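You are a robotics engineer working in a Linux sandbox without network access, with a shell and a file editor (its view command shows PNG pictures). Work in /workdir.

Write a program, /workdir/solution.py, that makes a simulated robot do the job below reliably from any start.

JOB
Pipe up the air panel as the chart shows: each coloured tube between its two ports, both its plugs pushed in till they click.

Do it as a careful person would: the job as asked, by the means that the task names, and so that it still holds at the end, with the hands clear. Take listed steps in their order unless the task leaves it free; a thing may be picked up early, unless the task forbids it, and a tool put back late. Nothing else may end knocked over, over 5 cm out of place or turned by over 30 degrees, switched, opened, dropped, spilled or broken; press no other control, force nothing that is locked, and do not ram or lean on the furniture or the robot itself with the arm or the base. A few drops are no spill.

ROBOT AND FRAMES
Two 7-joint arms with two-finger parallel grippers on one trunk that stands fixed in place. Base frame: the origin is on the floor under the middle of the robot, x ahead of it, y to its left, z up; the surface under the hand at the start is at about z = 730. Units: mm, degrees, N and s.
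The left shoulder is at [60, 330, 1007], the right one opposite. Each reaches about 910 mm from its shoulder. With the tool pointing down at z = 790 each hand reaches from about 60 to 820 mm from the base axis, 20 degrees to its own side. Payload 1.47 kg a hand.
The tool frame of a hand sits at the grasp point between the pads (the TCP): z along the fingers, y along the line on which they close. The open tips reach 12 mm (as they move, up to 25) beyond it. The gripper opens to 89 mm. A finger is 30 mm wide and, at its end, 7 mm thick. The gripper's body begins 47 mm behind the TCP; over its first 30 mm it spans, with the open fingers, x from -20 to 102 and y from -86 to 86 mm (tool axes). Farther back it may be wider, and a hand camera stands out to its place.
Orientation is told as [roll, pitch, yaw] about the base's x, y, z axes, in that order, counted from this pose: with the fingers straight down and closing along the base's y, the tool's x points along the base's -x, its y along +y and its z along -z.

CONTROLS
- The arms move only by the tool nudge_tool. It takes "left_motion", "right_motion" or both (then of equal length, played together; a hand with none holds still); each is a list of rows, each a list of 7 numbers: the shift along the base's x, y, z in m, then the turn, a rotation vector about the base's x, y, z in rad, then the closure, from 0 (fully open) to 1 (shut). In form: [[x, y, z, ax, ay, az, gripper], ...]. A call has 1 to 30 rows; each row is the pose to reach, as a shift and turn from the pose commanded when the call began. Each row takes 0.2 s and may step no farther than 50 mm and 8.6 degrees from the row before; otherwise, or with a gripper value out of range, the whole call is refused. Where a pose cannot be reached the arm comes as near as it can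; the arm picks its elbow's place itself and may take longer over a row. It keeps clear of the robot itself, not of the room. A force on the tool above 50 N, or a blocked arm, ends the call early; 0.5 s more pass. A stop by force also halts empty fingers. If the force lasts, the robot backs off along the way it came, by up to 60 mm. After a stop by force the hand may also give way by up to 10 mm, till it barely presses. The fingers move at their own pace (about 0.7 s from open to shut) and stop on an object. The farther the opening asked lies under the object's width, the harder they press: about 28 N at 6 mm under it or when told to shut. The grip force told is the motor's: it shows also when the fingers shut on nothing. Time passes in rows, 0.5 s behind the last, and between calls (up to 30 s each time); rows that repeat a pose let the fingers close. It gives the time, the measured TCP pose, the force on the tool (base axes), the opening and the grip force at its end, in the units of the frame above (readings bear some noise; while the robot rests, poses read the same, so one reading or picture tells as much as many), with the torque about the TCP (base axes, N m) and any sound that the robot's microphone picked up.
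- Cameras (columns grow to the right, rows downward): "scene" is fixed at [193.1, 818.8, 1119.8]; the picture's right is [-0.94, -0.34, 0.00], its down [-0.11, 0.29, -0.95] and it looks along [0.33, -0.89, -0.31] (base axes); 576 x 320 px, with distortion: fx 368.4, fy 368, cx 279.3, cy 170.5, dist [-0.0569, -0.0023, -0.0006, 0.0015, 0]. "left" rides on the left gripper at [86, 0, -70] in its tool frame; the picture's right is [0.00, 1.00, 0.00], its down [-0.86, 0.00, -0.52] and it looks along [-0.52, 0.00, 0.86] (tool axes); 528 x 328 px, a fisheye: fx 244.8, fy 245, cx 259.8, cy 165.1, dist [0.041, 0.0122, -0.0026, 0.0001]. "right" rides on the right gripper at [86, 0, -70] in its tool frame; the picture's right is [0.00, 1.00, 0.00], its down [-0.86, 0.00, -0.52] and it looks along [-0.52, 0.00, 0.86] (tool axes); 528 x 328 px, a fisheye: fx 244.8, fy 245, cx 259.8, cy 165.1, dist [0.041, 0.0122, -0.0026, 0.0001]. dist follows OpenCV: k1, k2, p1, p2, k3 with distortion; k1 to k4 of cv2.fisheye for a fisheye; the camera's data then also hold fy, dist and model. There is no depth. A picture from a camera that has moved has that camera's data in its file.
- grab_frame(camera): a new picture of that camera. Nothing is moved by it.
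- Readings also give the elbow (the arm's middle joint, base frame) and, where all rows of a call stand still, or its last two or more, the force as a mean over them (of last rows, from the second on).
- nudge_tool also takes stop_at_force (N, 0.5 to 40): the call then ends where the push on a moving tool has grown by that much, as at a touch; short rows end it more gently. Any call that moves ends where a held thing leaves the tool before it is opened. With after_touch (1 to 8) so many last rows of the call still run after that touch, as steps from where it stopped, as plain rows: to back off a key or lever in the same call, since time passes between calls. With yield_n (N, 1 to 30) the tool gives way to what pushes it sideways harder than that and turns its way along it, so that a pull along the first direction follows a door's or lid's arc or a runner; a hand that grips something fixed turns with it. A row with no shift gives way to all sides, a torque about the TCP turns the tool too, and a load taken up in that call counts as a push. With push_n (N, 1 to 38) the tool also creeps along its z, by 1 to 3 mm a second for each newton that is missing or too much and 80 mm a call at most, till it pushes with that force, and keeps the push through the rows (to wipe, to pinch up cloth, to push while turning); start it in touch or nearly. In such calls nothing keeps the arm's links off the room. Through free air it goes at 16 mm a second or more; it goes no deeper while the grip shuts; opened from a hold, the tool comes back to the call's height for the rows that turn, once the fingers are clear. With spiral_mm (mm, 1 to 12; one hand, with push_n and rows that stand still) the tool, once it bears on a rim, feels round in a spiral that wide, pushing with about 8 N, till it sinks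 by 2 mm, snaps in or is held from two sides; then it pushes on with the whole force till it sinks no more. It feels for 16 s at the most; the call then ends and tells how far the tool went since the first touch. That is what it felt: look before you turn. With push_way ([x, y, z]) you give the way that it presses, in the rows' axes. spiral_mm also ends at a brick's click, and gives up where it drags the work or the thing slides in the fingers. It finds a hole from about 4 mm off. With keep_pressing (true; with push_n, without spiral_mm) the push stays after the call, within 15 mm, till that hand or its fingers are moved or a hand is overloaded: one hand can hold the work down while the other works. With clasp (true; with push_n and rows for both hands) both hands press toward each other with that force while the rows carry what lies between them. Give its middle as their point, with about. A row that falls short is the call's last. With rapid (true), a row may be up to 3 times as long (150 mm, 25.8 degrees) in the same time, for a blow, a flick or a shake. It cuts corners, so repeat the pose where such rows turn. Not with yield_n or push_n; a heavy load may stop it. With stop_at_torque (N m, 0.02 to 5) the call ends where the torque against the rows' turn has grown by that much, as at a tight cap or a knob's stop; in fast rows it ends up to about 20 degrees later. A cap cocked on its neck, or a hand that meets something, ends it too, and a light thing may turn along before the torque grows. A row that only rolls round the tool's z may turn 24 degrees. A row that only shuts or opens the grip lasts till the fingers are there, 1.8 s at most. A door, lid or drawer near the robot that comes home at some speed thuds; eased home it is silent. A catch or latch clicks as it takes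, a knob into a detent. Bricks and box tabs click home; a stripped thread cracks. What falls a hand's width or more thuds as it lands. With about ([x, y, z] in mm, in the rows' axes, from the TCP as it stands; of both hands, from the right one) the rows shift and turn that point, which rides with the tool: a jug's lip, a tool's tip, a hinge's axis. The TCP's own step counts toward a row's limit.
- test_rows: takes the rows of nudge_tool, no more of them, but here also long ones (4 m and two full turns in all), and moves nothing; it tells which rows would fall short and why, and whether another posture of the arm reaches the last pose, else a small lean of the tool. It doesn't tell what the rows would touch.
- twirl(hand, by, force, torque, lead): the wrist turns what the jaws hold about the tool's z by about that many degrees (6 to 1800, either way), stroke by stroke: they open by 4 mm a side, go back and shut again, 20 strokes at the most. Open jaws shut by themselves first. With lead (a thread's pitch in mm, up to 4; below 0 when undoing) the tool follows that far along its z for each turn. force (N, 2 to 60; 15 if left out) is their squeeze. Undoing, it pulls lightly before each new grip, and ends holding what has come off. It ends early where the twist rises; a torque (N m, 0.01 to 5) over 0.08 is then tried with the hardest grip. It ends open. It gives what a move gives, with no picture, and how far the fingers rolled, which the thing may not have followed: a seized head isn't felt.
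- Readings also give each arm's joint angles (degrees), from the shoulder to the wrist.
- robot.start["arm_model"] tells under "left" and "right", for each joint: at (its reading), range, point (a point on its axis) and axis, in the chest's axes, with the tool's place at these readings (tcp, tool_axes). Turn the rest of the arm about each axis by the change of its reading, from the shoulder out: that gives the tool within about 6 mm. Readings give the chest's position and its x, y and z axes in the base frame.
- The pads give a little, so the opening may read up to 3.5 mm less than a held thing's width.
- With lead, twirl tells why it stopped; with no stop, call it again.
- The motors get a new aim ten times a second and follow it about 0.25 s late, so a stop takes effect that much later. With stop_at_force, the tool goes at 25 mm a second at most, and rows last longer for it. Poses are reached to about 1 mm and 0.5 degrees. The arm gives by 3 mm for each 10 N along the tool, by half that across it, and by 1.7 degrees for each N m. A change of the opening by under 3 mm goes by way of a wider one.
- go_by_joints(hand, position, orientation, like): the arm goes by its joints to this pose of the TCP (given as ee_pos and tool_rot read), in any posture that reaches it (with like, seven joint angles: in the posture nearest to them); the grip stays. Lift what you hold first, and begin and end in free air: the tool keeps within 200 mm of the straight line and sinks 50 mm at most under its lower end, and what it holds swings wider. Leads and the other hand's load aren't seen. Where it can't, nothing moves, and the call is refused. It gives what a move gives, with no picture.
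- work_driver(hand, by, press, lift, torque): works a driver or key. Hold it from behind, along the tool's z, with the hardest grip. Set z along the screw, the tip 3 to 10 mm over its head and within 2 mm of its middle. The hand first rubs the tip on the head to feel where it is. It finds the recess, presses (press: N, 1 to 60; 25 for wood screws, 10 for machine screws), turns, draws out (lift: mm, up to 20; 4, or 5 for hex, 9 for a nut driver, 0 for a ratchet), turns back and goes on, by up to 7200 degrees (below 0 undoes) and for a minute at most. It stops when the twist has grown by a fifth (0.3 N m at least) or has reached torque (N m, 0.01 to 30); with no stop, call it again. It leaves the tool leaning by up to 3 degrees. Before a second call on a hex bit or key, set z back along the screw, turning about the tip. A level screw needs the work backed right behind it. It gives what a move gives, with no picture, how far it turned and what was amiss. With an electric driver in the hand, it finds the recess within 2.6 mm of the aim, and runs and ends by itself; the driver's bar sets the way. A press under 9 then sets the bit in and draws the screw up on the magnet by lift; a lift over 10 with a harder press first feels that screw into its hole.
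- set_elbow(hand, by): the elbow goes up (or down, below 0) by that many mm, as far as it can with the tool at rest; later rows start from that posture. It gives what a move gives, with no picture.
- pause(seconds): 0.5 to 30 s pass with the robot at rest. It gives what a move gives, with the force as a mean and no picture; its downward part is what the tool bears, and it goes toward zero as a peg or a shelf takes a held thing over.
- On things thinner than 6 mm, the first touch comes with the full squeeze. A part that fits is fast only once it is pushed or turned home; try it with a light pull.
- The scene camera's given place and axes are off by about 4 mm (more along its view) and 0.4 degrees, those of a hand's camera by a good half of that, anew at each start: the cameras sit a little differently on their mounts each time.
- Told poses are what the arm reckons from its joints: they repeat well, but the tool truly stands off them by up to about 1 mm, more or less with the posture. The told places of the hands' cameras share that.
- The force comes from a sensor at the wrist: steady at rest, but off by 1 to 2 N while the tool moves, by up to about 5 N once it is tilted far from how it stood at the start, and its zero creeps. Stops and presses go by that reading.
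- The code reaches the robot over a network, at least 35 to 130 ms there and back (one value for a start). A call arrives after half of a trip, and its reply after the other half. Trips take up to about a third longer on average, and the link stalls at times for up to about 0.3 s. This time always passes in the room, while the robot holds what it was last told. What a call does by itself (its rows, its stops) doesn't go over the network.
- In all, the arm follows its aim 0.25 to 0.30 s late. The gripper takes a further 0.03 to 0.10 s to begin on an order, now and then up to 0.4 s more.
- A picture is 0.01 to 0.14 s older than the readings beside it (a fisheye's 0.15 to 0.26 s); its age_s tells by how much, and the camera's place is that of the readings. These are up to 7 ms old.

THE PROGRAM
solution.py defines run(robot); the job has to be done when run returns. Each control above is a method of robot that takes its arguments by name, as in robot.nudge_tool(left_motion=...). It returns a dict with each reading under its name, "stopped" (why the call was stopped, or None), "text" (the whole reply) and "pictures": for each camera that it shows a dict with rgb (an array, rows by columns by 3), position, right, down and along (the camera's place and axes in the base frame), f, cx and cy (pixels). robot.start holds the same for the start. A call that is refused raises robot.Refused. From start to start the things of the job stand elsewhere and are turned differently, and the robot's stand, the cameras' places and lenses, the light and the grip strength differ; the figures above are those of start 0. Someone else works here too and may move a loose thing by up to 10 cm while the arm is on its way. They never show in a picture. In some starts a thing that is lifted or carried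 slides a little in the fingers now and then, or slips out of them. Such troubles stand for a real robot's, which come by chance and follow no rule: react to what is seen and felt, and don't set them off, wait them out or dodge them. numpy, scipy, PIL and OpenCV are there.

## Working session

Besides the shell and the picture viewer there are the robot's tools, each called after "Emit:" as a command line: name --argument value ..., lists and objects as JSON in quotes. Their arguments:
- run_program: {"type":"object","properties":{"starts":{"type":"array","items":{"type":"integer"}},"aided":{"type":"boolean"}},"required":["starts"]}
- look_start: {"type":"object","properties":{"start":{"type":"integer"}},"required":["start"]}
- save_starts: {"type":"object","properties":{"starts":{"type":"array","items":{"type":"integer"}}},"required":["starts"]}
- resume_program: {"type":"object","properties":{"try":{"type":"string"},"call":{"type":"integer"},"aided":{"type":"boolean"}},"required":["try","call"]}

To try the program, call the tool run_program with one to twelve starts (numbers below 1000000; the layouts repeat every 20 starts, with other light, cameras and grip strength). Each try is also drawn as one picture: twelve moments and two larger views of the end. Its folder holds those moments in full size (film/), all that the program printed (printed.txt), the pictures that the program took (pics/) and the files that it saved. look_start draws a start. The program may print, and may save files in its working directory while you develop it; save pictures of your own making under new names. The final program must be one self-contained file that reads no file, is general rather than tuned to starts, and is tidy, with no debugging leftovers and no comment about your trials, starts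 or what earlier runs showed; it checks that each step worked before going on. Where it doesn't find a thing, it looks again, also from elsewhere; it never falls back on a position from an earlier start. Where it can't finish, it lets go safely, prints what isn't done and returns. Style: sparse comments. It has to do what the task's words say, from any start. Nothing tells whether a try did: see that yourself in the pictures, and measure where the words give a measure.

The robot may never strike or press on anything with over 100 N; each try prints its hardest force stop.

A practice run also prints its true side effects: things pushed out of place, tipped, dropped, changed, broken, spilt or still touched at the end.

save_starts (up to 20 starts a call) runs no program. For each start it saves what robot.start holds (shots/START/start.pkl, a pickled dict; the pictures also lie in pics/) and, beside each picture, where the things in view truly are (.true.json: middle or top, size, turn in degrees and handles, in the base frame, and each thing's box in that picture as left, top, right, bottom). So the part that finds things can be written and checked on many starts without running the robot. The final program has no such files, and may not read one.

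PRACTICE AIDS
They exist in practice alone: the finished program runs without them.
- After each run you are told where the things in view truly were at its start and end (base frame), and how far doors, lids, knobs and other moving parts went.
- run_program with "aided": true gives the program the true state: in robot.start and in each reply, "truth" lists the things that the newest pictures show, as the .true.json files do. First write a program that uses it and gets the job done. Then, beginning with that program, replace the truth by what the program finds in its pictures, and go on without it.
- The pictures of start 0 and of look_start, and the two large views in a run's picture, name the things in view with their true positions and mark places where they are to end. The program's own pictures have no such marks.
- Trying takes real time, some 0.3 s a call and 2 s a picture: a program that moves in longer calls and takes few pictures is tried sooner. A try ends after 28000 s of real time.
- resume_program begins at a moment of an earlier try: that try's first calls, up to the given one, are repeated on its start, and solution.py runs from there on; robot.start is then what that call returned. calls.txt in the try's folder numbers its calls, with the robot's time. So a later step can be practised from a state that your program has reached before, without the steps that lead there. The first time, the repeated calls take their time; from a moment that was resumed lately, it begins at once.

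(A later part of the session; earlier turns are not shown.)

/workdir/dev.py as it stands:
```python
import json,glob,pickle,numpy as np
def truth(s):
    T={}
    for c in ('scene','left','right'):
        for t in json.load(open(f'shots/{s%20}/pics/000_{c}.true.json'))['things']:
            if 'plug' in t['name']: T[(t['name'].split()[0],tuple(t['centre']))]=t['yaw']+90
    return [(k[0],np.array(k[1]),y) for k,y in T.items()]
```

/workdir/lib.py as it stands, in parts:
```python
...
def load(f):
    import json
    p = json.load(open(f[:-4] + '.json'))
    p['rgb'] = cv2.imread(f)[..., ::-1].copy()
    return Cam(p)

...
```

```bash
cd /workdir && cat t3.py; cat t7.py; cat mont.py; ls runs/005_start1 runs/005_start1/pics; cat shots/0/pics/000_left.true.json | head -c 3000; python -c "
import pickle
s=pickle.load(open('shots/0/start.pkl','rb'))
print(s.keys())
print(s['arm_model'])
print({k:(v if k!='rgb' else v.shape) for k,v in s['pictures']['left'].items()})
"
```

```text
from lib import *
from scipy.optimize import least_squares
D='runs/002_start0/pics/'
ys=[329,242,135,40,-4,-45,-85,-125,-196,-325]
def ring(cam,y0,x=641):
    Z,Y=np.meshgrid(np.arange(790,745,-.5),np.arange(y0+18,y0-18,-.5),indexing='ij')
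    P=np.stack([Y*0+x,Y,Z],-1)
    im=cam.sample(P).astype(np.float32)
    yel=(im[...,0]-im[...,2])/(im.sum(-1)/3+20)
    yy,xx=np.mgrid[-20:21,-20:21]*.5; r=np.hypot(xx,yy)
    T=((r<7.5)&(r>3.2)).astype(np.float32); T=cv2.GaussianBlur(T,(0,0),1.2)
    m=cv2.matchTemplate(yel,T,cv2.TM_CCOEFF_NORMED)
    i,j=np.unravel_index(m.argmax(),m.shape)
    if m.max()<.88 or i in(0,m.shape[0]-1) or j in (0,m.shape[1]-1): return None
    di=.5*(m[i-1,j]-m[i+1,j])/(m[i-1,j]-2*m[i,j]+m[i+1,j]); dj=.5*(m[i,j-1]-m[i,j+1])/(m[i,j-1]-2*m[i,j]+m[i,j+1])
    return cam.project(np.array([x,y0+18-.5*(j+dj+20),790-.5*(i+di+20)]))
obs=[]
for f in ['003_left','006_left','008_left','010_left','013_left','015_left','017_left','020_right','022_right','025_right']:
    cam=load(D+f+'.png')
    for k,y in enumerate(ys):
        uv=ring(cam,y+(6 if 'right' in f else 0))
        if uv is not None: obs.append((cam,'right' in f,k,uv,f))
print(len(obs))
import copy
def res(p):
    P=p[:30].reshape(10,3); r=[]
    for cam,h,k,uv,f in obs:
        c=copy.copy(cam); d=p[30+6*h:36+6*h]
        c.pos=cam.pos+d[:3]@cam.R; c.R=Rot.from_rotvec(np.radians(d[3:])).as_matrix()@cam.R
        r+=list((c.project(P[k])-uv)/.4)
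    return np.r_[r,p[30:]/np.tile([2,2,2,.25,.25,.25],2)]
p0=np.r_[np.array([[641,y,768] for y in ys]).ravel(),np.zeros(12)]
s=least_squares(res,p0,loss='soft_l1')
np.set_printoptions(precision=2,suppress=True)
P=s.x[:30].reshape(10,3)
print(P,s.x[30:],np.diff(P[:,1]))
r=res(s.x)[:-12].reshape(-1,2)*.4
for o,e in zip(obs,r): print(o[4],o[2],e)
from lib import *
from dev import *
M=pickle.load(open('mounts.pkl','rb'))
img=np.full((800,1600,3),255,np.uint8)
col={'red':(0,0,255),'blue':(255,0,0),'green':(0,160,0),'yellow':(0,200,230),'black':(0,0,0),'stem':(200,0,200),'fer':(150,150,150)}
for s in range(1,13):
  for f in sorted(glob.glob(f'runs/005_start{s}/pics/*_[lr]*.png')):
    c=load(f); h='left' if 'left' in f else 'right'
    c.pos=c.pos+((M[s,h]-[86,0,-70])@np.array([[0,1,0],[-0.8562,0,-0.5166],[-0.5166,0,0.8562]]).T)@c.R
    wb=np.median(c.rgb[20:200,100:430].reshape(-1,3),0)
    for n,p,y in truth(s):
        d=np.array([np.cos(np.radians(y)),np.sin(np.radians(y)),0])
        for nm,q in((n,p),('stem',p+d*20),(n,p-d*40),('fer',p-d*20)):
            u,v=c.project(q+[0,0,.4])
            if not(60<u<470 and 5<v<200): continue
            x=c.rgb[int(round(v)),int(round(u))]/wb; l=x.mean()
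            a=(x[0]-x[1])/(l+.15); b=((x[0]+x[1])/2-x[2])/(l+.15)
            cv2.circle(img,(int(400+a*250),int(400-b*250)),2,col[nm],-1)
            cv2.circle(img,(int(820+np.hypot(a,b)*450),int(780-l*450)),2,col[nm],-1)
cv2.line(img,(400,0),(400,800),0);cv2.line(img,(0,400),(800,400),0)
for k in(-1,-.5,.5,1): cv2.putText(img,str(k),(int(400+k*250),412),0,.4,0);cv2.putText(img,str(k),(402,int(400-k*250)),0,.4,0)
for k in(.25,.5,.75,1,1.5): cv2.putText(img,str(k),(int(820+k*450),795),0,.4,0);cv2.putText(img,str(k),(790,int(780-k*450)),0,.4,0)
cv2.imwrite('v/a.png',img)
import sys, cv2, numpy as np
def mont(files,out,cols=2,s=1.5):
    ims=[cv2.imread(f) for f in files]
    ims=[cv2.resize(i,None,fx=s,fy=s,interpolation=cv2.INTER_CUBIC) for i in ims]
    h=max(i.shape[0] for i in ims); w=max(i.shape[1] for i in ims)
    rows=(len(ims)+cols-1)//cols
    M=np.zeros((rows*h,cols*w,3),np.uint8)
    for k,i in enumerate(ims):
        cv2.putText(i,'/'.join(files[k].split('/')[-3:]),(4,14),0,0.45,(0,255,255),1)
        M[(k//cols)*h:(k//cols)*h+i.shape[0],(k%cols)*w:(k%cols)*w+i.shape[1]]=i
    cv2.imwrite(out,M)
if __name__=='__main__':
    mont(sys.argv[4:],sys.argv[1],int(sys.argv[2]),float(sys.argv[3]))
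runs/005_start1:
calls.txt
film
film.png
pics
printed.txt
solution.py

runs/005_start1/pics:
000_left.json
000_left.png
000_right.json
000_right.png
000_scene.json
000_scene.png
002_left.json
002_left.png
003_right.json
003_right.png
005_left.json
005_left.png
006_right.json
006_right.png
009_left.json
009_left.png
010_right.json
010_right.png
{"time_s": 0.0, "things": [{"name": "blue air tube", "centre": [421.0, 26.0, 735.0], "corners": [[525.0, 62.0, 736.0], [349.0, 64.0, 733.0], [344.0, 4.0, 732.0], [529.0, -21.0, 737.0]], "top_z": 737.0, "box": [136, 29, 200, 144]}, {"name": "blue plug", "centre": [547.0, 61.0, 736.0], "size": [13.0, 13.0, 48.0], "yaw": -92.0, "tilt": 90, "foot_top_z": [730.0, 743.0], "box": [191, 140, 199, 163]}, {"name": "blue plug", "centre": [551.0, -22.0, 737.0], "size": [13.0, 13.0, 48.0], "yaw": -92.0, "tilt": 89, "foot_top_z": [729.0, 744.0], "box": [150, 143, 159, 165]}, {"name": "red air tube", "centre": [456.0, -377.0, 733.0], "corners": [[570.0, -378.0, 736.0], [536.0, -295.0, 736.0], [373.0, -374.0, 732.0], [401.0, -435.0, 732.0]], "top_z": 737.0, "box": [-6, 74, 59, 164]}, {"name": "red plug", "centre": [556.0, -286.0, 736.0], "size": [13.0, 13.0, 48.0], "yaw": -67.0, "tilt": 90, "foot_top_z": [730.0, 743.0], "box": [51, 149, 64, 167]}, {"name": "red plug", "centre": [591.0, -369.0, 736.0], "size": [13.0, 13.0, 48.0], "yaw": -67.0, "tilt": 90, "foot_top_z": [730.0, 743.0], "box": [34, 163, 47, 179]}, {"name": "yellow air tube", "centre": [310.0, 295.0, 730.0], "corners": [[420.0, 265.0, 736.0], [408.0, 352.0, 736.0], [232.0, 313.0, 721.0], [235.0, 259.0, 722.0]], "top_z": 737.0, "box": [295, -39, 370, 86]}, {"name": "yellow plug", "centre": [430.0, 355.0, 736.0], "size": [13.0, 13.0, 48.0], "yaw": -82.0, "tilt": 90, "foot_top_z": [730.0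, 743.0], "box": [354, 76, 364, 105]}, {"name": "yellow plug", "centre": [442.0, 267.0, 736.0], "size": [13.0, 13.0, 48.0], "yaw": -82.0, "tilt": 90, "foot_top_z": [729.0, 744.0], "box": [305, 81, 314, 110]}, {"name": "green air tube", "centre": [458.0, 32.0, 734.0], "corners": [[571.0, 29.0, 736.0], [541.0, 114.0, 736.0], [384.0, 44.0, 733.0], [406.0, -27.0, 735.0]], "top_z": 737.0, "box": [132, 56, 225, 163]}, {"name": "green plug", "centre": [561.0, 123.0, 736.0], "size": [13.0, 13.0, 48.0], "yaw": -67.0, "tilt": 90, "foot_top_z": [730.0, 743.0], "box": [220, 147, 234, 169]}, {"name": "green plug", "centre": [591.0, 37.0, 736.0], "size": [13.0, 13.0, 48.0], "yaw": -68.0, "tilt": 90, "foot_top_z": [730.0, 743.0], "box": [179, 161, 193, 181]}, {"name": "black air tube", "centre": [421.0, -186.0, 733.0], "corners": [[533.0, -164.0, 736.0], [483.0, -90.0, 736.0], [344.0, -190.0, 732.0], [383.0, -252.0, 732.0]], "top_z": 737.0, "box": [36, 45, 124, 150]}, {"name": "black plug", "centre": [501.0, -77.0, 736.0], "size": [13.0, 13.0, 48.0], "yaw": -56.0, "tilt": 90, "foot_top_z": [730.0, 743.0], "box": [115, 121, 133, 143]}, {"name": "black plug", "centre": [551.0, -152.0, 736.0], "size": [13.0, 13.0, 48.0], "yaw": -56.0, "tilt": 90, "foot_top_z": [730.0, 743.0], "box": [92, 146, 109, 164]}]}dict_keys(['stopped', 'text', 'time', 'left_ee_pos', 'left_tool_rot', 'left_wrist_force', 'left_wrist_torque', 'left_width', 'left_grip_force', 'left_joint angles', 'left_elbow', 'right_ee_pos', 'right_tool_rot', 'right_wrist_force', 'right_wrist_torque', 'right_width', 'right_grip_force', 'right_joint angles', 'right_elbow', 'chest position', 'chest axes', 'pictures', 'arm_model'])
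{'left': {'at': [39.09, -17.09, -14.56, 118.87, -4.32, 77.65, -153.95], 'range': [[-175.0, 175.0], [-116.0, 118.0], [-175.0, 175.0], [-3.0, 181.0], [-175.0, 175.0], [-95.0, 178.0], [-175.0, 175.0]], 'point': [[60.0, 330.0, 0.0], [60.0, 330.0, 0.0], [-6.8, 384.3, 280.1], [39.2, 363.9, 295.0], [357.2, 214.9, 297.7], [357.2, 214.9, 297.7], [425.5, 181.4, 200.8]], 'axis': [[0.0, 0.0, -1.0], [0.6305, 0.7762, 0.0], [0.2281, -0.1853, -0.9559], [0.4237, 0.9028, -0.0739], [-0.8778, 0.4293, 0.2125], [0.4393, 0.8983, -0.0003], [-0.0011, 0.0008, 1.0]], 'slides': [False, False, False, False, False, False, False], 'tcp': [425.7, 181.3, 51.0], 'tool_axes': [[-1.0, 0.0002, -0.0011], [0.0002, 1.0, -0.0008], [0.0011, -0.0008, -1.0]]}, 'right': {'at': [77.84, -35.52, -44.58, 121.79, -24.21, 85.69, -138.95], 'range': [[-175.0, 175.0], [-116.0, 118.0], [-175.0, 175.0], [-3.0, 181.0], [-175.0, 175.0], [-95.0, 178.0], [-175.0, 175.0]], 'point': [[60.0, -330.0, 0.0], [60.0, -330.0, 0.0], [24.1, -496.4, 238.5], [66.6, -474.4, 260.2], [348.9, -270.3, 304.3], [348.9, -270.3, 304.3], [406.1, -220.6, 207.2]], 'axis': [[0.0, 0.0, 1.0], [-0.9776, 0.2106, 0.0], [-0.1224, -0.568, 0.8139], [-0.5759, 0.7085, 0.4078], [0.7515, 0.6552, -0.077], [-0.6573, 0.7537, -0.0012], [-0.0006, -0.0021, -1.0]], 'slides': [False, False, False, False, False, False, False], 'tcp': [406.0, -220.9, 57.4], 'tool_axes': [[-1.0, -0.0008, 0.0006], [-0.0008, 1.0, -0.0021], [-0.0006, -0.0021, -1.0]]}}
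{'position': array([ 339.1,  180. , 1127.9]), 'right': array([ 0.001 ,  1.    , -0.0012]), 'down': array([ 8.556e-01, -2.000e-04,  5.176e-01]), 'along': array([ 0.5176, -0.0016, -0.8556]), 'f': 244.8, 'cx': 259.8, 'cy': 165.1, 'fy': 245.0, 'dist': array([ 0.041 ,  0.0122, -0.0026,  0.0001]), 'model': 'fisheye', 'age_s': 0.237, 'rgb': (328, 528, 3)}
```

View /workdir/start0/pics/000_scene.png

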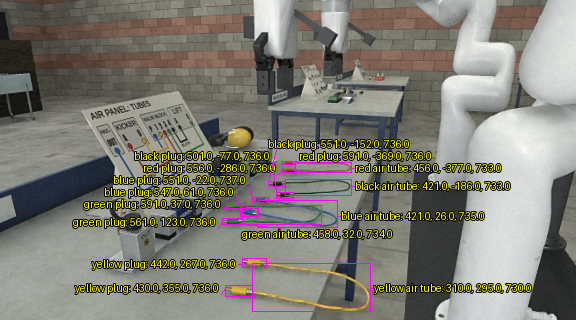

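```bash
cd /workdir && python mont.py v/a.png 2 1.5 runs/005_start1/pics/{000_left,000_right,002_left,003_right,005_left,006_right,009_left,010_right}.png; cat runs/005_start1/solution.py | tail -30
```

```text
        self.cp[h] = np.array(p, float)
        if rpy is not None: self.cr[h] = rot_of(rpy)
        if s['stopped'] or 'push_n' in kw:
            self.cp[h] = self.pos(h)
        print(h, 'go', np.round(p, 1), rpy, '->', s[h + '_ee_pos'], s[h + '_tool_rot'], 'F', s[h + '_wrist_force'], s[h + '_wrist_torque'], 'w', s[h + '_width'], s[h + '_grip_force'], 't', s['time'], extra(s))
        return s
    def look(self, c):
        s = self.r.grab_frame(camera=c)
        return Cam(s["pictures"][c])

def tr(s, name):
    for t in s.get('truth', []):
        if name in t['name']: print('    ', t['name'], t['centre'], t.get('yaw'), t.get('tilt'))

def both(b, pl, rl, pr, rr, hold=1):
    A = b.rows('left', pl, rl, 0); B = b.rows('right', pr, rr, 0)
    n = max(len(A), len(B)) + hold
    A += [A[-1]] * (n - len(A)); B += [B[-1]] * (n - len(B))
    b.s = b.r.nudge_tool(left_motion=[[float(v) for v in r] for r in A], right_motion=[[float(v) for v in r] for r in B])
    b.cp = {'left': np.array(pl, float), 'right': np.array(pr, float)}; b.cr = {'left': rot_of(rl), 'right': rot_of(rr)}
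    print(b.s['left_ee_pos'], b.s['left_tool_rot'], b.s['left_joint angles'], b.s['right_ee_pos'], b.s['right_tool_rot'], b.s['right_joint angles'], extra(b.s))

def run(robot):
    b = Bot(robot)
    both(b, [400, 280, 950], [0, -15, 0], [400, -150, 950], [0, -15, 0]); b.look('left'); b.look('right')
    both(b, [470, 280, 1000], [0, 20, 0], [470, -150, 1000], [0, 20, 0]); b.look('left'); b.look('right')
    both(b, [400, 150, 850], [0, -20, 10], [400, -250, 850], [0, -20, -10]); b.look('left'); b.look('right')
    for p, r in (([680, 560, 795], [0, 0, 0]), ([600, 500, 757], [0, 0, -30]), ([650, -100, 795], [0, 0, 0]), ([450, 200, 757], [0, 0, -90])):
        t = robot.test_rows(left_motion=[[float(v) for v in x] for x in b.rows('left', p, r, 0)])
        print(p, r, t)
```

View /workdir/v/a.png

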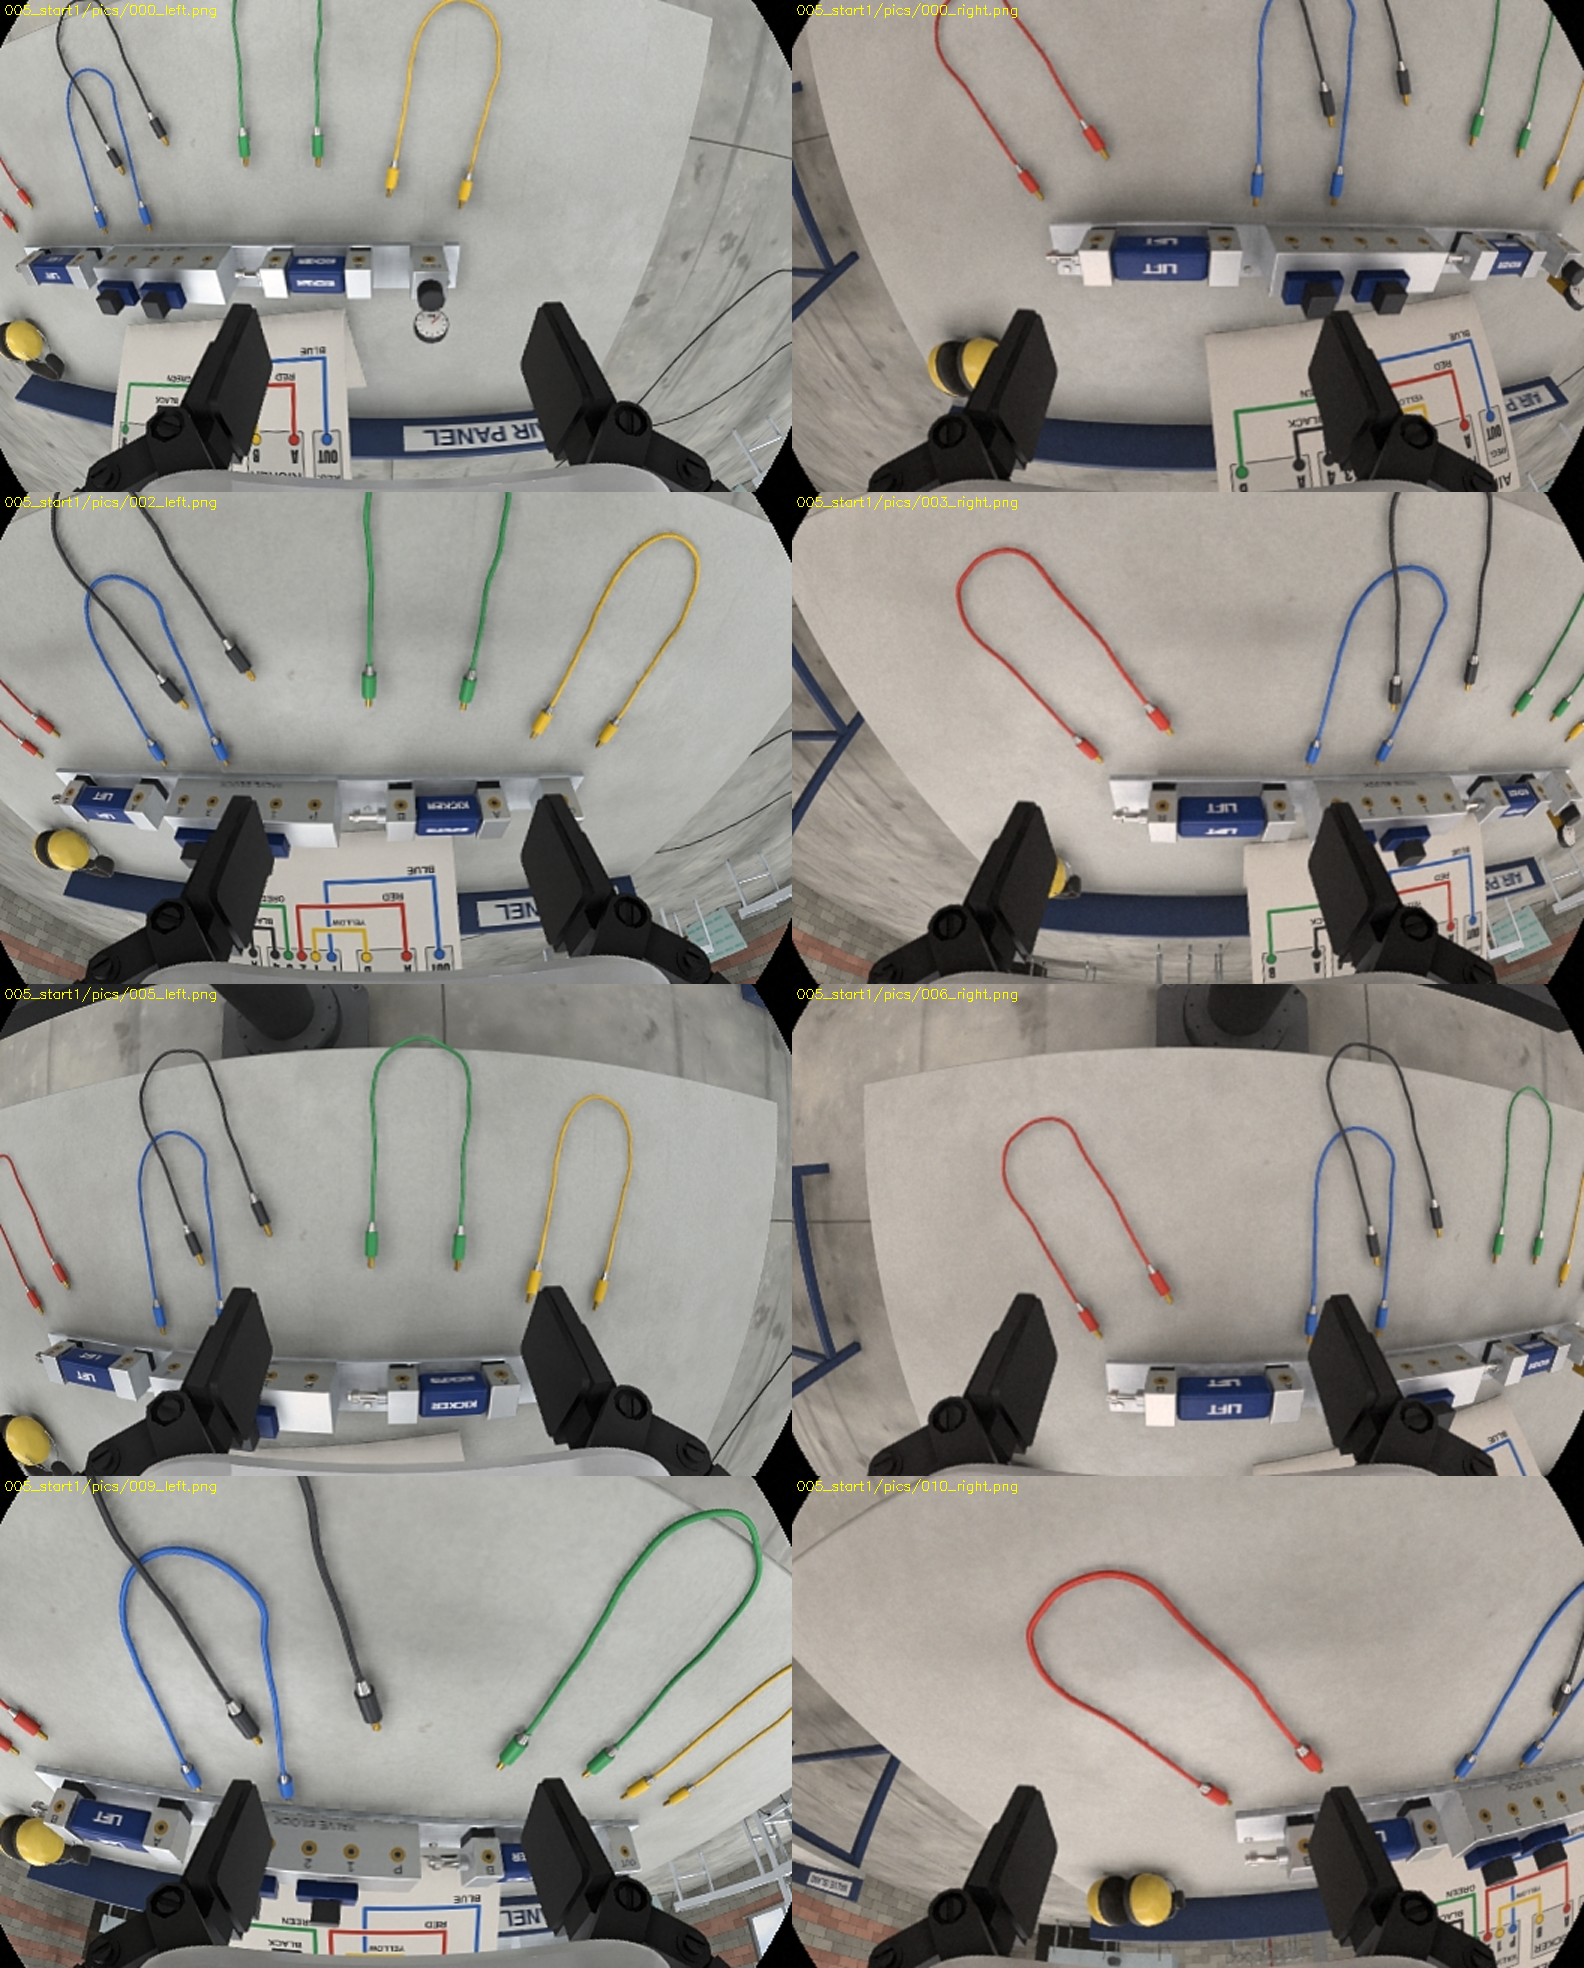

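```bash
cd /workdir && ls runs/002_start0/pics | grep png | tr '\n' ' '; tail -22 runs/002_start0/solution.py; python mont.py v/a.png 3 1.1 runs/002_start0/pics/0[0-2][1-9]_*.png runs/002_start0/pics/0[12]0_*.png; grep -h '"name": "[a-z ]*chart' -o shots/0/pics/*.true.json; python - <<E
import json
for c in('scene','left','right'):
  for t in json.load(open(f'shots/0/pics/000_{c}.true.json'))['things']:
    if 'plug' not in t['name'] and 'tube' not in t['name']: print(t)
E
```

```text
000_left.png 000_right.png 000_scene.png 003_left.png 006_left.png 008_left.png 010_left.png 013_left.png 015_left.png 017_left.png 020_right.png 022_right.png 025_right.png 027_left.png 029_left.png 031_left.png 032_scene.png     def look(self, c):
        s = self.r.grab_frame(camera=c)
        return Cam(s["pictures"][c])

def run(robot):
    b = Bot(robot)
    b.go('right', [420, -350, 1000], [0, 0, 0])
    print(b.s['text']); print(b.s.keys())
    b.go('left', [500, 0, 950], [0, -25, 0]); s = robot.grab_frame(camera='left'); print(s.keys(), s['text'])
    b.go('left', [600, 20, 950], [0, -25, 0]); b.look('left')
    b.go('left', [560, 200, 850], [0, 0, 0]); b.look('left')
    b.go('left', [600, 300, 790], [0, 0, 0]); b.look('left')
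    b.go('left', [600, 180, 790], [0, 0, 0]); b.look('left')
    b.go('left', [600, 0, 790], [0, 0, 0]); b.look('left')
    b.go('left', [500, 300, 850], [0, 0, 0]); b.look('left')
    b.go('right', [600, -250, 790], [0, 0, 0]); b.look('right')
    b.go('right', [600, -100, 790], [0, 0, 0]); b.look('right')
    b.go('right', [500, -350, 900], [0, 0, 0]); b.look('right')
    b.go('left', [440, 267, 790], [0, 0, 8], 0.6); b.look('left')
    b.go('left', [438, 266.5, 755], [0, 0, 8], 0.6); b.look('left')
    b.go('left', [438, 266.5, 735], [0, 0, 8], 0.6, stop_at_force=5); b.look('left'); b.look('scene')
    print(b.s['text'])
```

View /workdir/v/a.png

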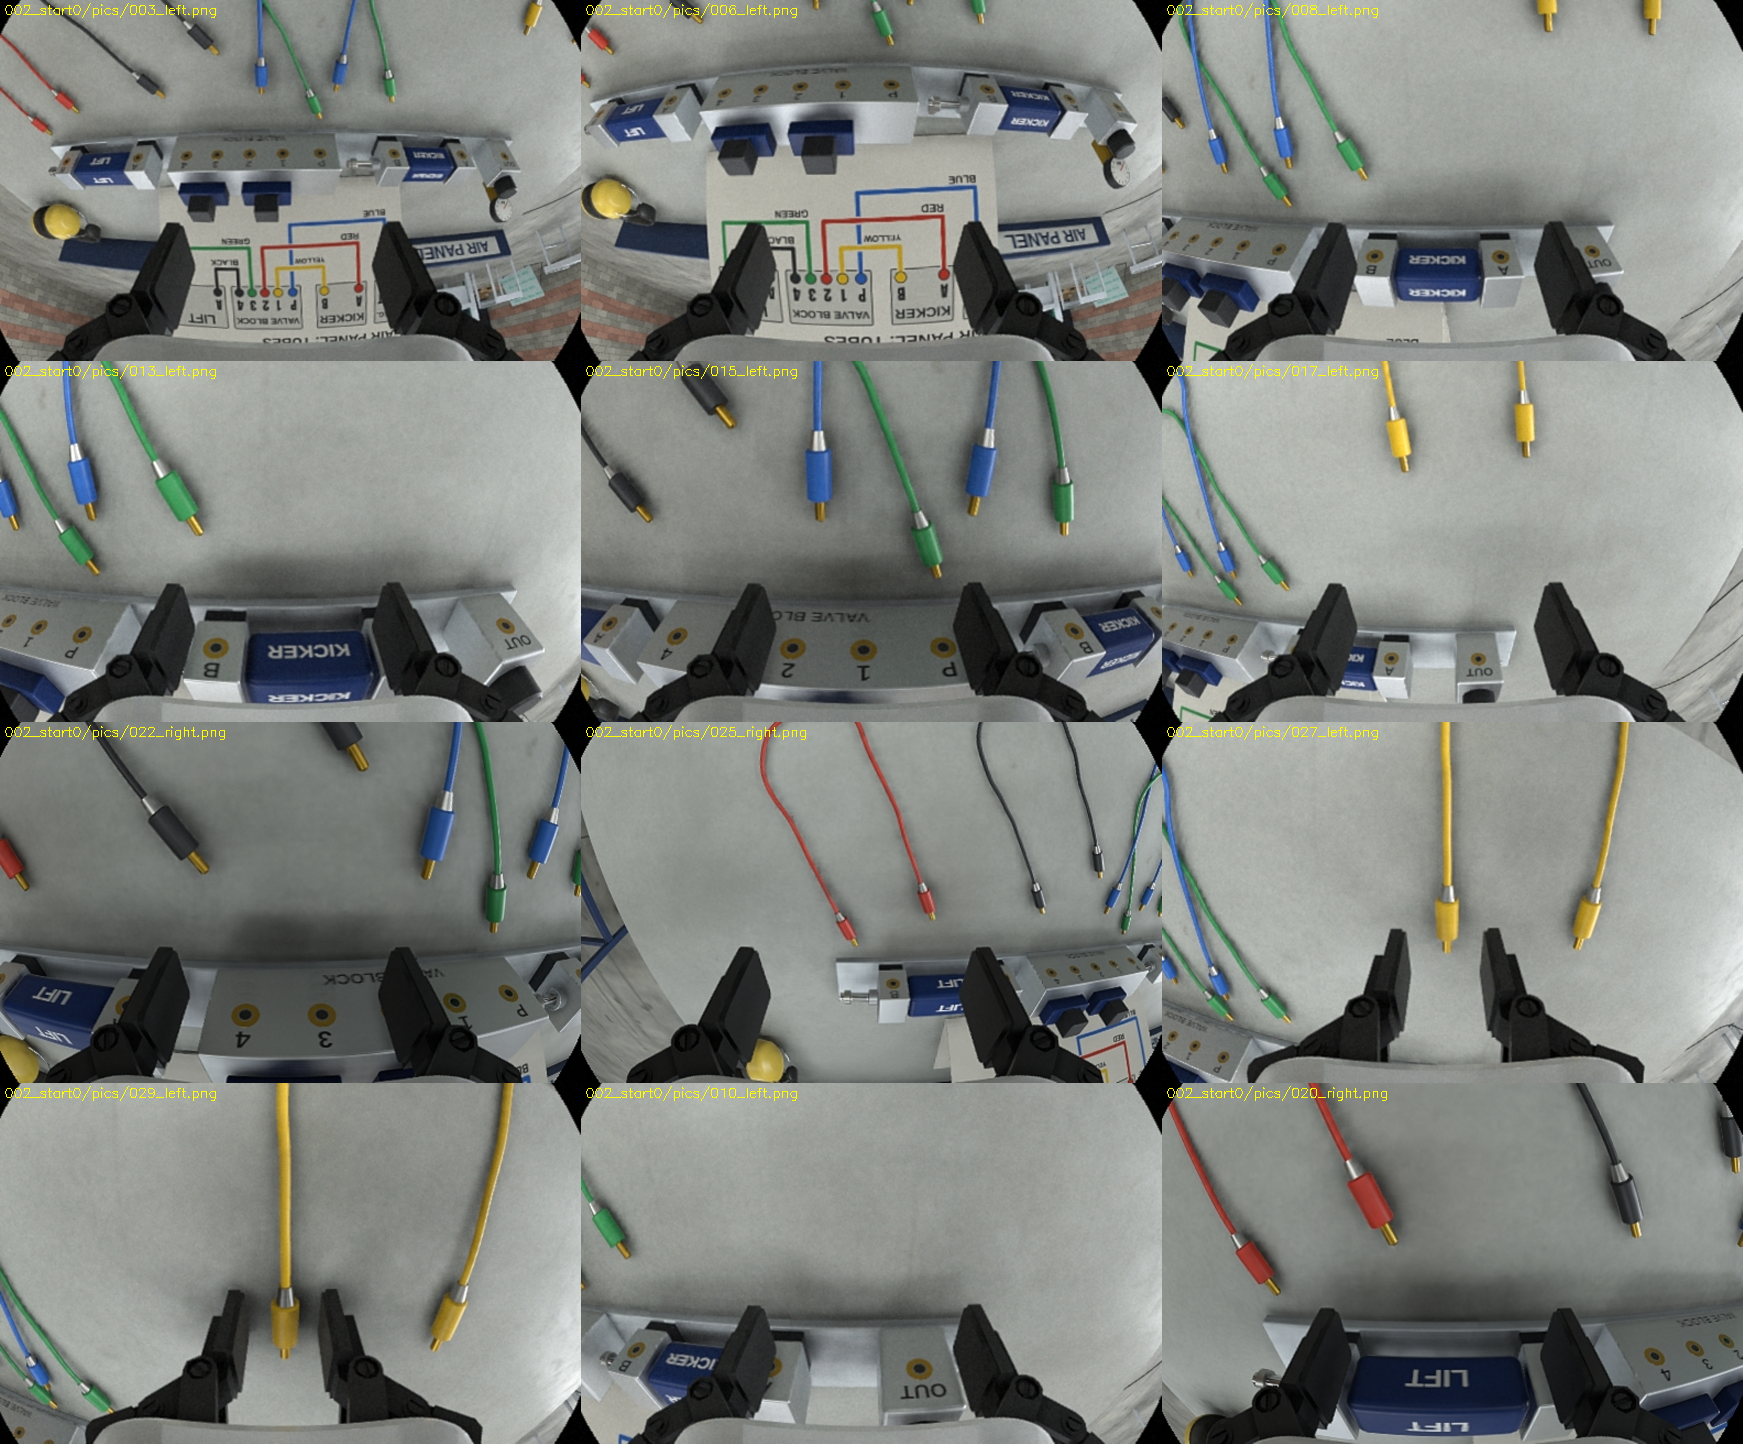

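```bash
mkdir -p /workdir/src && cd /workdir/src && cat > a_head.py <<'E'
"""Pipes up the air panel: reads the chart, then plugs each tube into its two ports."""
import copy
import math
import re
from dataclasses import dataclass

import cv2
import numpy as np
from scipy import ndimage, sparse
from scipy.optimize import least_squares, minimize
from scipy.sparse.csgraph import dijkstra
from scipy.spatial.transform import Rotation

HANDS = ("left", "right")
SIDE = {"left": 1, "right": -1}
SHOULDER = {"left": np.array([60.0, 330.0]), "right": np.array([60.0, -330.0])}
UP = np.array([0.0, 0.0, 1.0])
TOOL_AXES = np.diag([-1.0, 1.0, -1.0])
MOUNT = np.array([86.0, 0.0, -70.0])
MOUNT_AXES = np.array([[0, 1, 0], [-0.8562, 0, -0.5166], [-0.5166, 0, 0.8562]])
TABLE = 730.0

# The panel's ports from left to right: offset along its face, and their common height.
PORT_NAMES = ("OUT", "kicker A", "kicker B", "P", "1", "2", "3", "4", "lift A", "lift B")
PORT_OFFSETS = np.array([330.0, 245.0, 140.0, 45.0, 0.0, -40.0, -80.0, -120.0, -192.0, -320.0])
PORT_HEIGHT = 45.0

# Chroma of each tube colour against the grey table; black has none.
CHROMA = {"red": (0.85, 0.48), "yellow": (0.21, 0.78), "green": (-0.6, 0.11), "blue": (-0.3, -0.72)}
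COLOURS = (*CHROMA, "black")


def unit(angle):
    return np.array([math.cos(math.radians(angle)), math.sin(math.radians(angle)), 0.0])


def wrap(angle):
    return (angle + 180) % 360 - 180


def turn(yaw=0.0, pitch=0.0):
    return Rotation.from_euler("xyz", [0, pitch, yaw], degrees=True)


def ramp(x, zero, one):
    return np.clip((x - zero) / (one - zero), 0, 1)
E
cat > b_view.py <<'E'


# ---------------------------------------------------------------- pictures

class View:
    """One fisheye picture of a hand camera, with its geometry and colour maps."""

    def __init__(self, picture):
        self.rgb = np.asarray(picture["rgb"])
        self.pos = np.array(picture["position"], float)
        self.axes = np.array([picture["right"], picture["down"], picture["along"]], float)
        self.focal = np.array([picture["f"], picture["fy"]])
        self.centre = np.array([picture["cx"], picture["cy"]])
        self.dist = np.array(picture["dist"], float)
        self.clear = np.ones(self.rgb.shape[:2], np.float32)

    def spread(self, angle):
        k, t = self.dist, angle * angle
        return 1 + t * (k[0] + t * (k[1] + t * (k[2] + t * k[3])))

    def project(self, points):
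        q = (points - self.pos) @ self.axes.T
        r = np.hypot(q[..., 0], q[..., 1]) + 1e-9
        angle = np.arctan2(r, q[..., 2])
        return q[..., :2] * (angle * self.spread(angle) / r)[..., None] * self.focal + self.centre

    def ray(self, pixels):
        m = (pixels - self.centre) / self.focal
        r = np.hypot(m[..., 0], m[..., 1]) + 1e-9
        angle = r
        for _ in range(6):
            angle = r / self.spread(angle)
        return np.concatenate([m * (np.sin(angle) / r)[..., None], np.cos(angle)[..., None]], -1) @ self.axes

    def on_plane(self, pixels, origin, normal):
        ray = self.ray(pixels)
        return self.pos + ray * ((origin - self.pos) @ normal / (ray @ normal))[..., None]

    def sample(self, image, points):
        """Values of an image of this view at a 2-D array of places."""
        return cv2.remap(image, self.project(points).astype(np.float32), None, cv2.INTER_LINEAR)

    def develop(self, white):
        """Sets how much of each tube colour, and of brass, every pixel shows."""
        rgb = self.rgb.astype(np.float32) / white.astype(np.float32)
        light = rgb.mean(-1)
        ground = cv2.medianBlur(np.clip(light * 150, 0, 255).astype(np.uint8), 61).astype(np.float32) / 150
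        scale = light + 0.15 * np.clip(ground, 0.3, 1)
        a = (rgb[..., 0] - rgb[..., 1]) / scale
        b = ((rgb[..., 0] + rgb[..., 1]) / 2 - rgb[..., 2]) / scale
        chroma = np.hypot(a, b) + 1e-6
        self.maps = {}
        for colour, (p, q) in CHROMA.items():
            full = math.hypot(p, q)
            along = (a * p + b * q) / full
            self.maps[colour] = ramp(along / full, 0.08, 0.75) * ramp(along / chroma, 0.86, 0.96)
        self.maps["black"] = ramp(light / (ground + 0.01), 0.85, 0.52) * ramp(chroma, 0.2, 0.1)
        self.brass = ramp(b, 0.06, 0.5) * ramp(b / chroma, 0.72, 0.88)
        self.painted = np.max([self.maps[c] for c in CHROMA], 0)
        self.light = light

    def table_colour(self):
        x, y = np.mgrid[300:560:6.0, -450:550:6.0]
        points = np.stack([x, y, np.full_like(x, TABLE)], -1)
        seen = self.sample(self.clear, points) > 0.9
        return np.median(self.sample(self.rgb, points)[seen], 0) if seen.sum() > 100 else None


FINGER_EDGES = np.array([[[-15, 44.4, -20], [-15, 44.4, 9]], [[-12, 44.4, 12], [10, 44.4, 12]],
                         [[15, 47.5, 12], [15, 50, 12]], [[15, 51.4, 10], [15, 51.4, 1]]])


def find_mount(views):
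    """The camera's true place in the tool frame, from the outline of the open fingers."""
    brightest = np.max([v.rgb.mean(-1) for v in views], 0)
    lens = copy.copy(views[0])
    lens.axes = MOUNT_AXES
    edges = np.concatenate([FINGER_EDGES, FINGER_EDGES * [1, -1, 1]])
    points = np.concatenate([np.linspace(a, b, 8) for a, b in edges])
    ahead = points + 0.01 * np.repeat(edges[:, 1] - edges[:, 0], 8, 0)

    def outline(place):
        lens.pos = place
        pixels = lens.project(points)
        t = lens.project(ahead) - pixels
        return pixels, t[:, ::-1] * [1, -1] * (np.sign(points[:, 1]) / np.linalg.norm(t, axis=1))[:, None]

    def level(pixels):
        return ndimage.map_coordinates(brightest, np.moveaxis(pixels, -1, 0)[::-1], order=1)

    def contrast(place):
        pixels, out = outline(place)
        return np.minimum(level(pixels + 2 * out), 90).mean() - level(pixels - 2 * out).mean()

    place = max(MOUNT + np.mgrid[-6:7, -6:7, -9:10:1.5].reshape(3, -1).T @ MOUNT_AXES, key=contrast)
    steps = np.arange(-4, 4.01, 0.25)
    for _ in range(2):
        pixels, out = outline(place)
        profile = level(pixels[:, None] + steps[:, None] * out[:, None])
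        dark, bright = profile[:, :4].mean(1, keepdims=True), profile[:, -4:].mean(1, keepdims=True)
        edge = pixels + out * (4.125 - 8.25 * ramp(profile, dark, np.maximum(bright, dark + 1)).mean(1))[:, None]
        sharp = (bright - dark)[:, 0] > 30
        if sharp.sum() < 24:
            return MOUNT
        place = least_squares(lambda p: ((outline(p)[0] - edge) * out).sum(1)[sharp], place,
                              loss="soft_l1", f_scale=0.3).x
    return place


def find_clear(views):
    """Which pixels are hidden neither by the open gripper nor by the lens's rim."""
    brightest = np.max([v.rgb.mean(-1) for v in views], 0)
    rows, cols = np.indices(brightest.shape)
    hidden = (brightest < 0.42 * np.median(brightest)) & (rows > 180)
    hidden |= (rows > 300) | (np.hypot(cols - views[0].centre[0], rows - views[0].centre[1]) > 268)
    hidden = cv2.morphologyEx(hidden.astype(np.uint8), cv2.MORPH_CLOSE, np.ones((13, 13), np.uint8))
    return 1 - cv2.dilate(hidden, np.ones((7, 7), np.uint8)).astype(np.float32)
E
cat > c_panel.py <<'E'


# ---------------------------------------------------------------- panel and chart

@dataclass
class Panel:
    origin: np.ndarray
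    yaw: float

    @property
    def inward(self):
        return unit(self.yaw)

    @property
    def leftward(self):
        return unit(self.yaw + 90)

    def port(self, k):
        return self.origin + PORT_OFFSETS[k] * self.leftward

    def place(self, gap, offset, height=0.0):
        """The point so far before the face, to the left of port 1 and over the table."""
        return self.origin - gap * self.inward + offset * self.leftward + (height - PORT_HEIGHT) * UP

    def gap(self, points):
        return (self.origin - points) @ self.inward

    def offset(self, points):
        return (points - self.origin) @ self.leftward

    @property
    def table(self):
        return self.origin[2] - PORT_HEIGHT


def find_ring(view, panel, guess, reach=9.0):
    """Where a port's brass ring shows on the panel's face, near a guess."""
    steps = np.arange(-reach - 10, reach + 10.1, 0.5)
    patch = guess + steps[:, None, None] * UP + steps[None, :, None] * panel.leftward
    radius = np.hypot(*np.mgrid[-20:21, -20:21]) / 2
    blur = 1.6 * np.linalg.norm(guess - view.pos) / view.focal[0]
    ring = cv2.GaussianBlur(((radius > 3) & (radius < 7.5)).astype(np.float32), (0, 0), blur)
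    match = cv2.matchTemplate(view.sample(view.brass, patch), ring, cv2.TM_CCOEFF_NORMED)
    i, j = np.unravel_index(match.argmax(), match.shape)
    if match[i, j] < 0.75 or not (0 < i < len(match) - 1 and 0 < j < len(match) - 1):
        return None
    if view.sample(view.clear, patch[i:i + 41, j:j + 41]).mean() < 0.9:
        return None
    fine = [0.25 * (a - c) / (a - 2 * b + c) for a, b, c in (match[i - 1:i + 2, j], match[i, j - 1:j + 2])]
    return patch[i + 20, j + 20] + fine[0] * UP + fine[1] * panel.leftward


def find_panel(views):
    """Matches the row of ten brass rings; None unless nearly all of them are seen."""
    cell = 2.0
    x, y = np.mgrid[400:900:cell, -750:850:cell]
    plane = np.stack([x, y, np.full_like(x, TABLE + PORT_HEIGHT)], -1)
    spots = np.zeros(x.shape, np.float32)
    for view in views:
        brass = view.sample(view.brass * view.clear, plane)
        spots += np.clip(cv2.GaussianBlur(brass, (0, 0), 2) - cv2.GaussianBlur(brass, (0, 0), 6), -0.1, 0.12)
    best = -np.inf
    for yaw in np.arange(-15, 15.1, 0.5):
        shifts = np.round(np.outer(PORT_OFFSETS, unit(yaw + 90)[:2]) / cell).astype(int)
        score = sum(np.roll(spots, -s, (0, 1)) for s in shifts)
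        if score.max() > best:
            best = score.max()
            panel = Panel(plane[np.unravel_index(score.argmax(), score.shape)], yaw)
    for _ in range(2):
        seen = [(v, k, find_ring(v, panel, panel.port(k))) for v in views for k in range(10)]
        seen = [(v, k, v.project(ring)) for v, k, ring in seen if ring is not None]
        if len({k for _, k, _ in seen}) < 8:
            return None

        def misfit(p):
            trial = Panel(p[:3], p[3])
            pixels = np.concatenate([v.project(trial.port(k)) - pixel for v, k, pixel in seen])
            return np.r_[pixels, 0.5 * (trial.table - TABLE)]

        fit = least_squares(misfit, [*panel.origin, panel.yaw], loss="soft_l1", f_scale=0.5).x
        panel = Panel(fit[:3], fit[3])
    return panel
E
cd /workdir && cat > devlib.py <<'E'
import json,glob,pickle,sys,time
ns={}
for f in sorted(glob.glob('/workdir/src/[a-y]_*.py')): exec(compile(open(f).read(),f,'exec'),globals())
np.set_printoptions(precision=2,suppress=True,linewidth=170)
def loadv(f):
    p=json.load(open(f[:-4]+'.json')); p['rgb']=cv2.imread(f)[...,::-1].copy(); v=View(p); v.file=f; return v
def truth0(s):
    T={}
    for c in ('scene','left','right'):
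        for t in json.load(open(f'/workdir/shots/{s%20}/pics/000_{c}.true.json'))['things']:
            if 'plug' in t['name']: T[(t['name'].split()[0],tuple(t['centre']))]=t['yaw']+90
    return [(k[0],np.array(k[1]),y) for k,y in T.items()]
def views_of(d,ncal=4):
    out={}
    for h in HANDS:
        vs=[loadv(f) for f in sorted(glob.glob(f'{d}/pics/*_{h}.png'))]
        m=find_mount(vs[:ncal]); cl=find_clear(vs[:ncal])
        for v in vs: v.pos=v.pos+((m-MOUNT)@MOUNT_AXES.T)@v.axes; v.clear=cl; v.hand=h
        for v in vs:
            w=v.table_colour(); v.develop(w if w is not None else last); last=w if w is not None else last
        out[h]=vs
    return out
E
cat > t8.py <<'E'
from devlib import *
A=[]
for s in range(1,13):
    V=views_of(f'runs/005_start{s}'); vs=V['left']+V['right']
    t=time.time(); p=find_panel(vs)
    if p is None: print(s,None); continue
    R=np.full((len(vs),10,2),np.nan)
    for i,v in enumerate(vs):
        for k in range(10):
            r=find_ring(v,p,p.port(k))
            if r is not None: R[i,k]=(r-p.port(k))[1:]
    print(s,p,round(time.time()-t,1),np.isfinite(R[...,0]).sum(),np.nanmedian(R[...,0],0),np.nanstd(R,(0,1))); A.append(R)
print(np.nanmedian(np.array(A),(0,1)).T)
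E
python t8.py 2>&1 | grep -v Warn
```

```text
1 Panel(origin=array([636.36, 149.39, 771.9 ]), yaw=np.float64(0.13834297615711336)) 0.4 60 [ 1.15  0.35  0.02 -0.6  -1.06 -0.87 -1.52 -0.78  1.11 -1.87] [2.18 2.11]
2 Panel(origin=array([584.01, -49.63, 772.93]), yaw=np.float64(0.09878865469836862)) 0.3 66 [-0.06  0.1   0.15 -0.75 -0.4  -0.34  0.07 -0.22  1.81 -0.02] [1.09 1.26]
3 Panel(origin=array([585.96,  -0.9 , 772.46]), yaw=np.float64(0.019531261742850234)) 0.4 66 [ 0.34  0.73  1.06  0.16  0.43  0.41 -0.14 -0.17  1.41 -0.96] [1.38 2.01]
4 Panel(origin=array([584.37,  47.29, 775.1 ]), yaw=np.float64(0.05524577260112273)) 0.3 55 [-1.5  -1.29 -1.18 -0.97 -0.68 -0.71 -0.71  0.05  2.99  2.36] [2.63 3.13]
5 Panel(origin=array([533.89, 148.4 , 772.78]), yaw=np.float64(-0.004542470798407867)) 0.3 40 [-1.11 -0.82 -0.63 -0.3  -0.04  0.16  0.51  0.93  3.75  2.19] [1.68 1.64]
6 Panel(origin=array([634.9 ,  -0.81, 772.44]), yaw=np.float64(0.07167397837122286)) 0.3 64 [-0.86 -1.09 -0.52 -0.58 -0.4  -0.19 -0.11 -0.2   1.96  0.25] [1.43 1.81]
7 Panel(origin=array([535.71,  48.53, 773.67]), yaw=np.float64(-0.2304344033526619)) 0.3 55 [-0.69 -0.69 -0.36  0.21  0.09  0.03  0.03  0.36  2.31  0.27] [1.29 1.11]
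8 Panel(origin=array([635.1 , 148.49, 773.84]), yaw=np.float64(-0.08671717360752633)) 0.3 56 [-0.55 -0.37 -0.85 -0.44  0.24  0.44  0.47  0.55  2.94  1.02] [1.35 0.68]
9 Panel(origin=array([585.79,  50.01, 771.33]), yaw=np.float64(0.16574482997314402)) 0.3 65 [ 0.66  0.85  0.65 -0.12 -0.27 -0.18  0.3   0.01  1.55 -2.13] [1.81 1.84]
10 Panel(origin=array([535.85, 150.67, 772.2 ]), yaw=np.float64(0.06226725789635201)) 0.3 57 [ 0.14  0.24 -1.28 -0.69 -1.07 -1.04 -1.27 -1.08  0.44 -2.18] [1.69 2.44]
11 Panel(origin=array([586.85,  48.65, 772.94]), yaw=np.float64(0.05554936480413895)) 0.3 61 [ 1.82  1.04  0.09  0.25 -1.01 -0.84 -0.39 -0.25  1.75 -0.03] [1.68 1.72]
12 Panel(origin=array([535.51, -49.69, 774.95]), yaw=np.float64(-0.3213778094619158)) 0.3 52 [-1.91 -2.23 -0.57 -0.23  0.34  0.24  0.53  0.33  2.    0.92] [1.46 1.64]
[[-0.26 -0.16 -0.33 -0.32 -0.18 -0.03 -0.14  0.07  1.85  0.05]
 [-0.35 -0.25  0.17  0.11 -0.04  0.05 -0.02 -0.15 -0.26 -0.33]]
```

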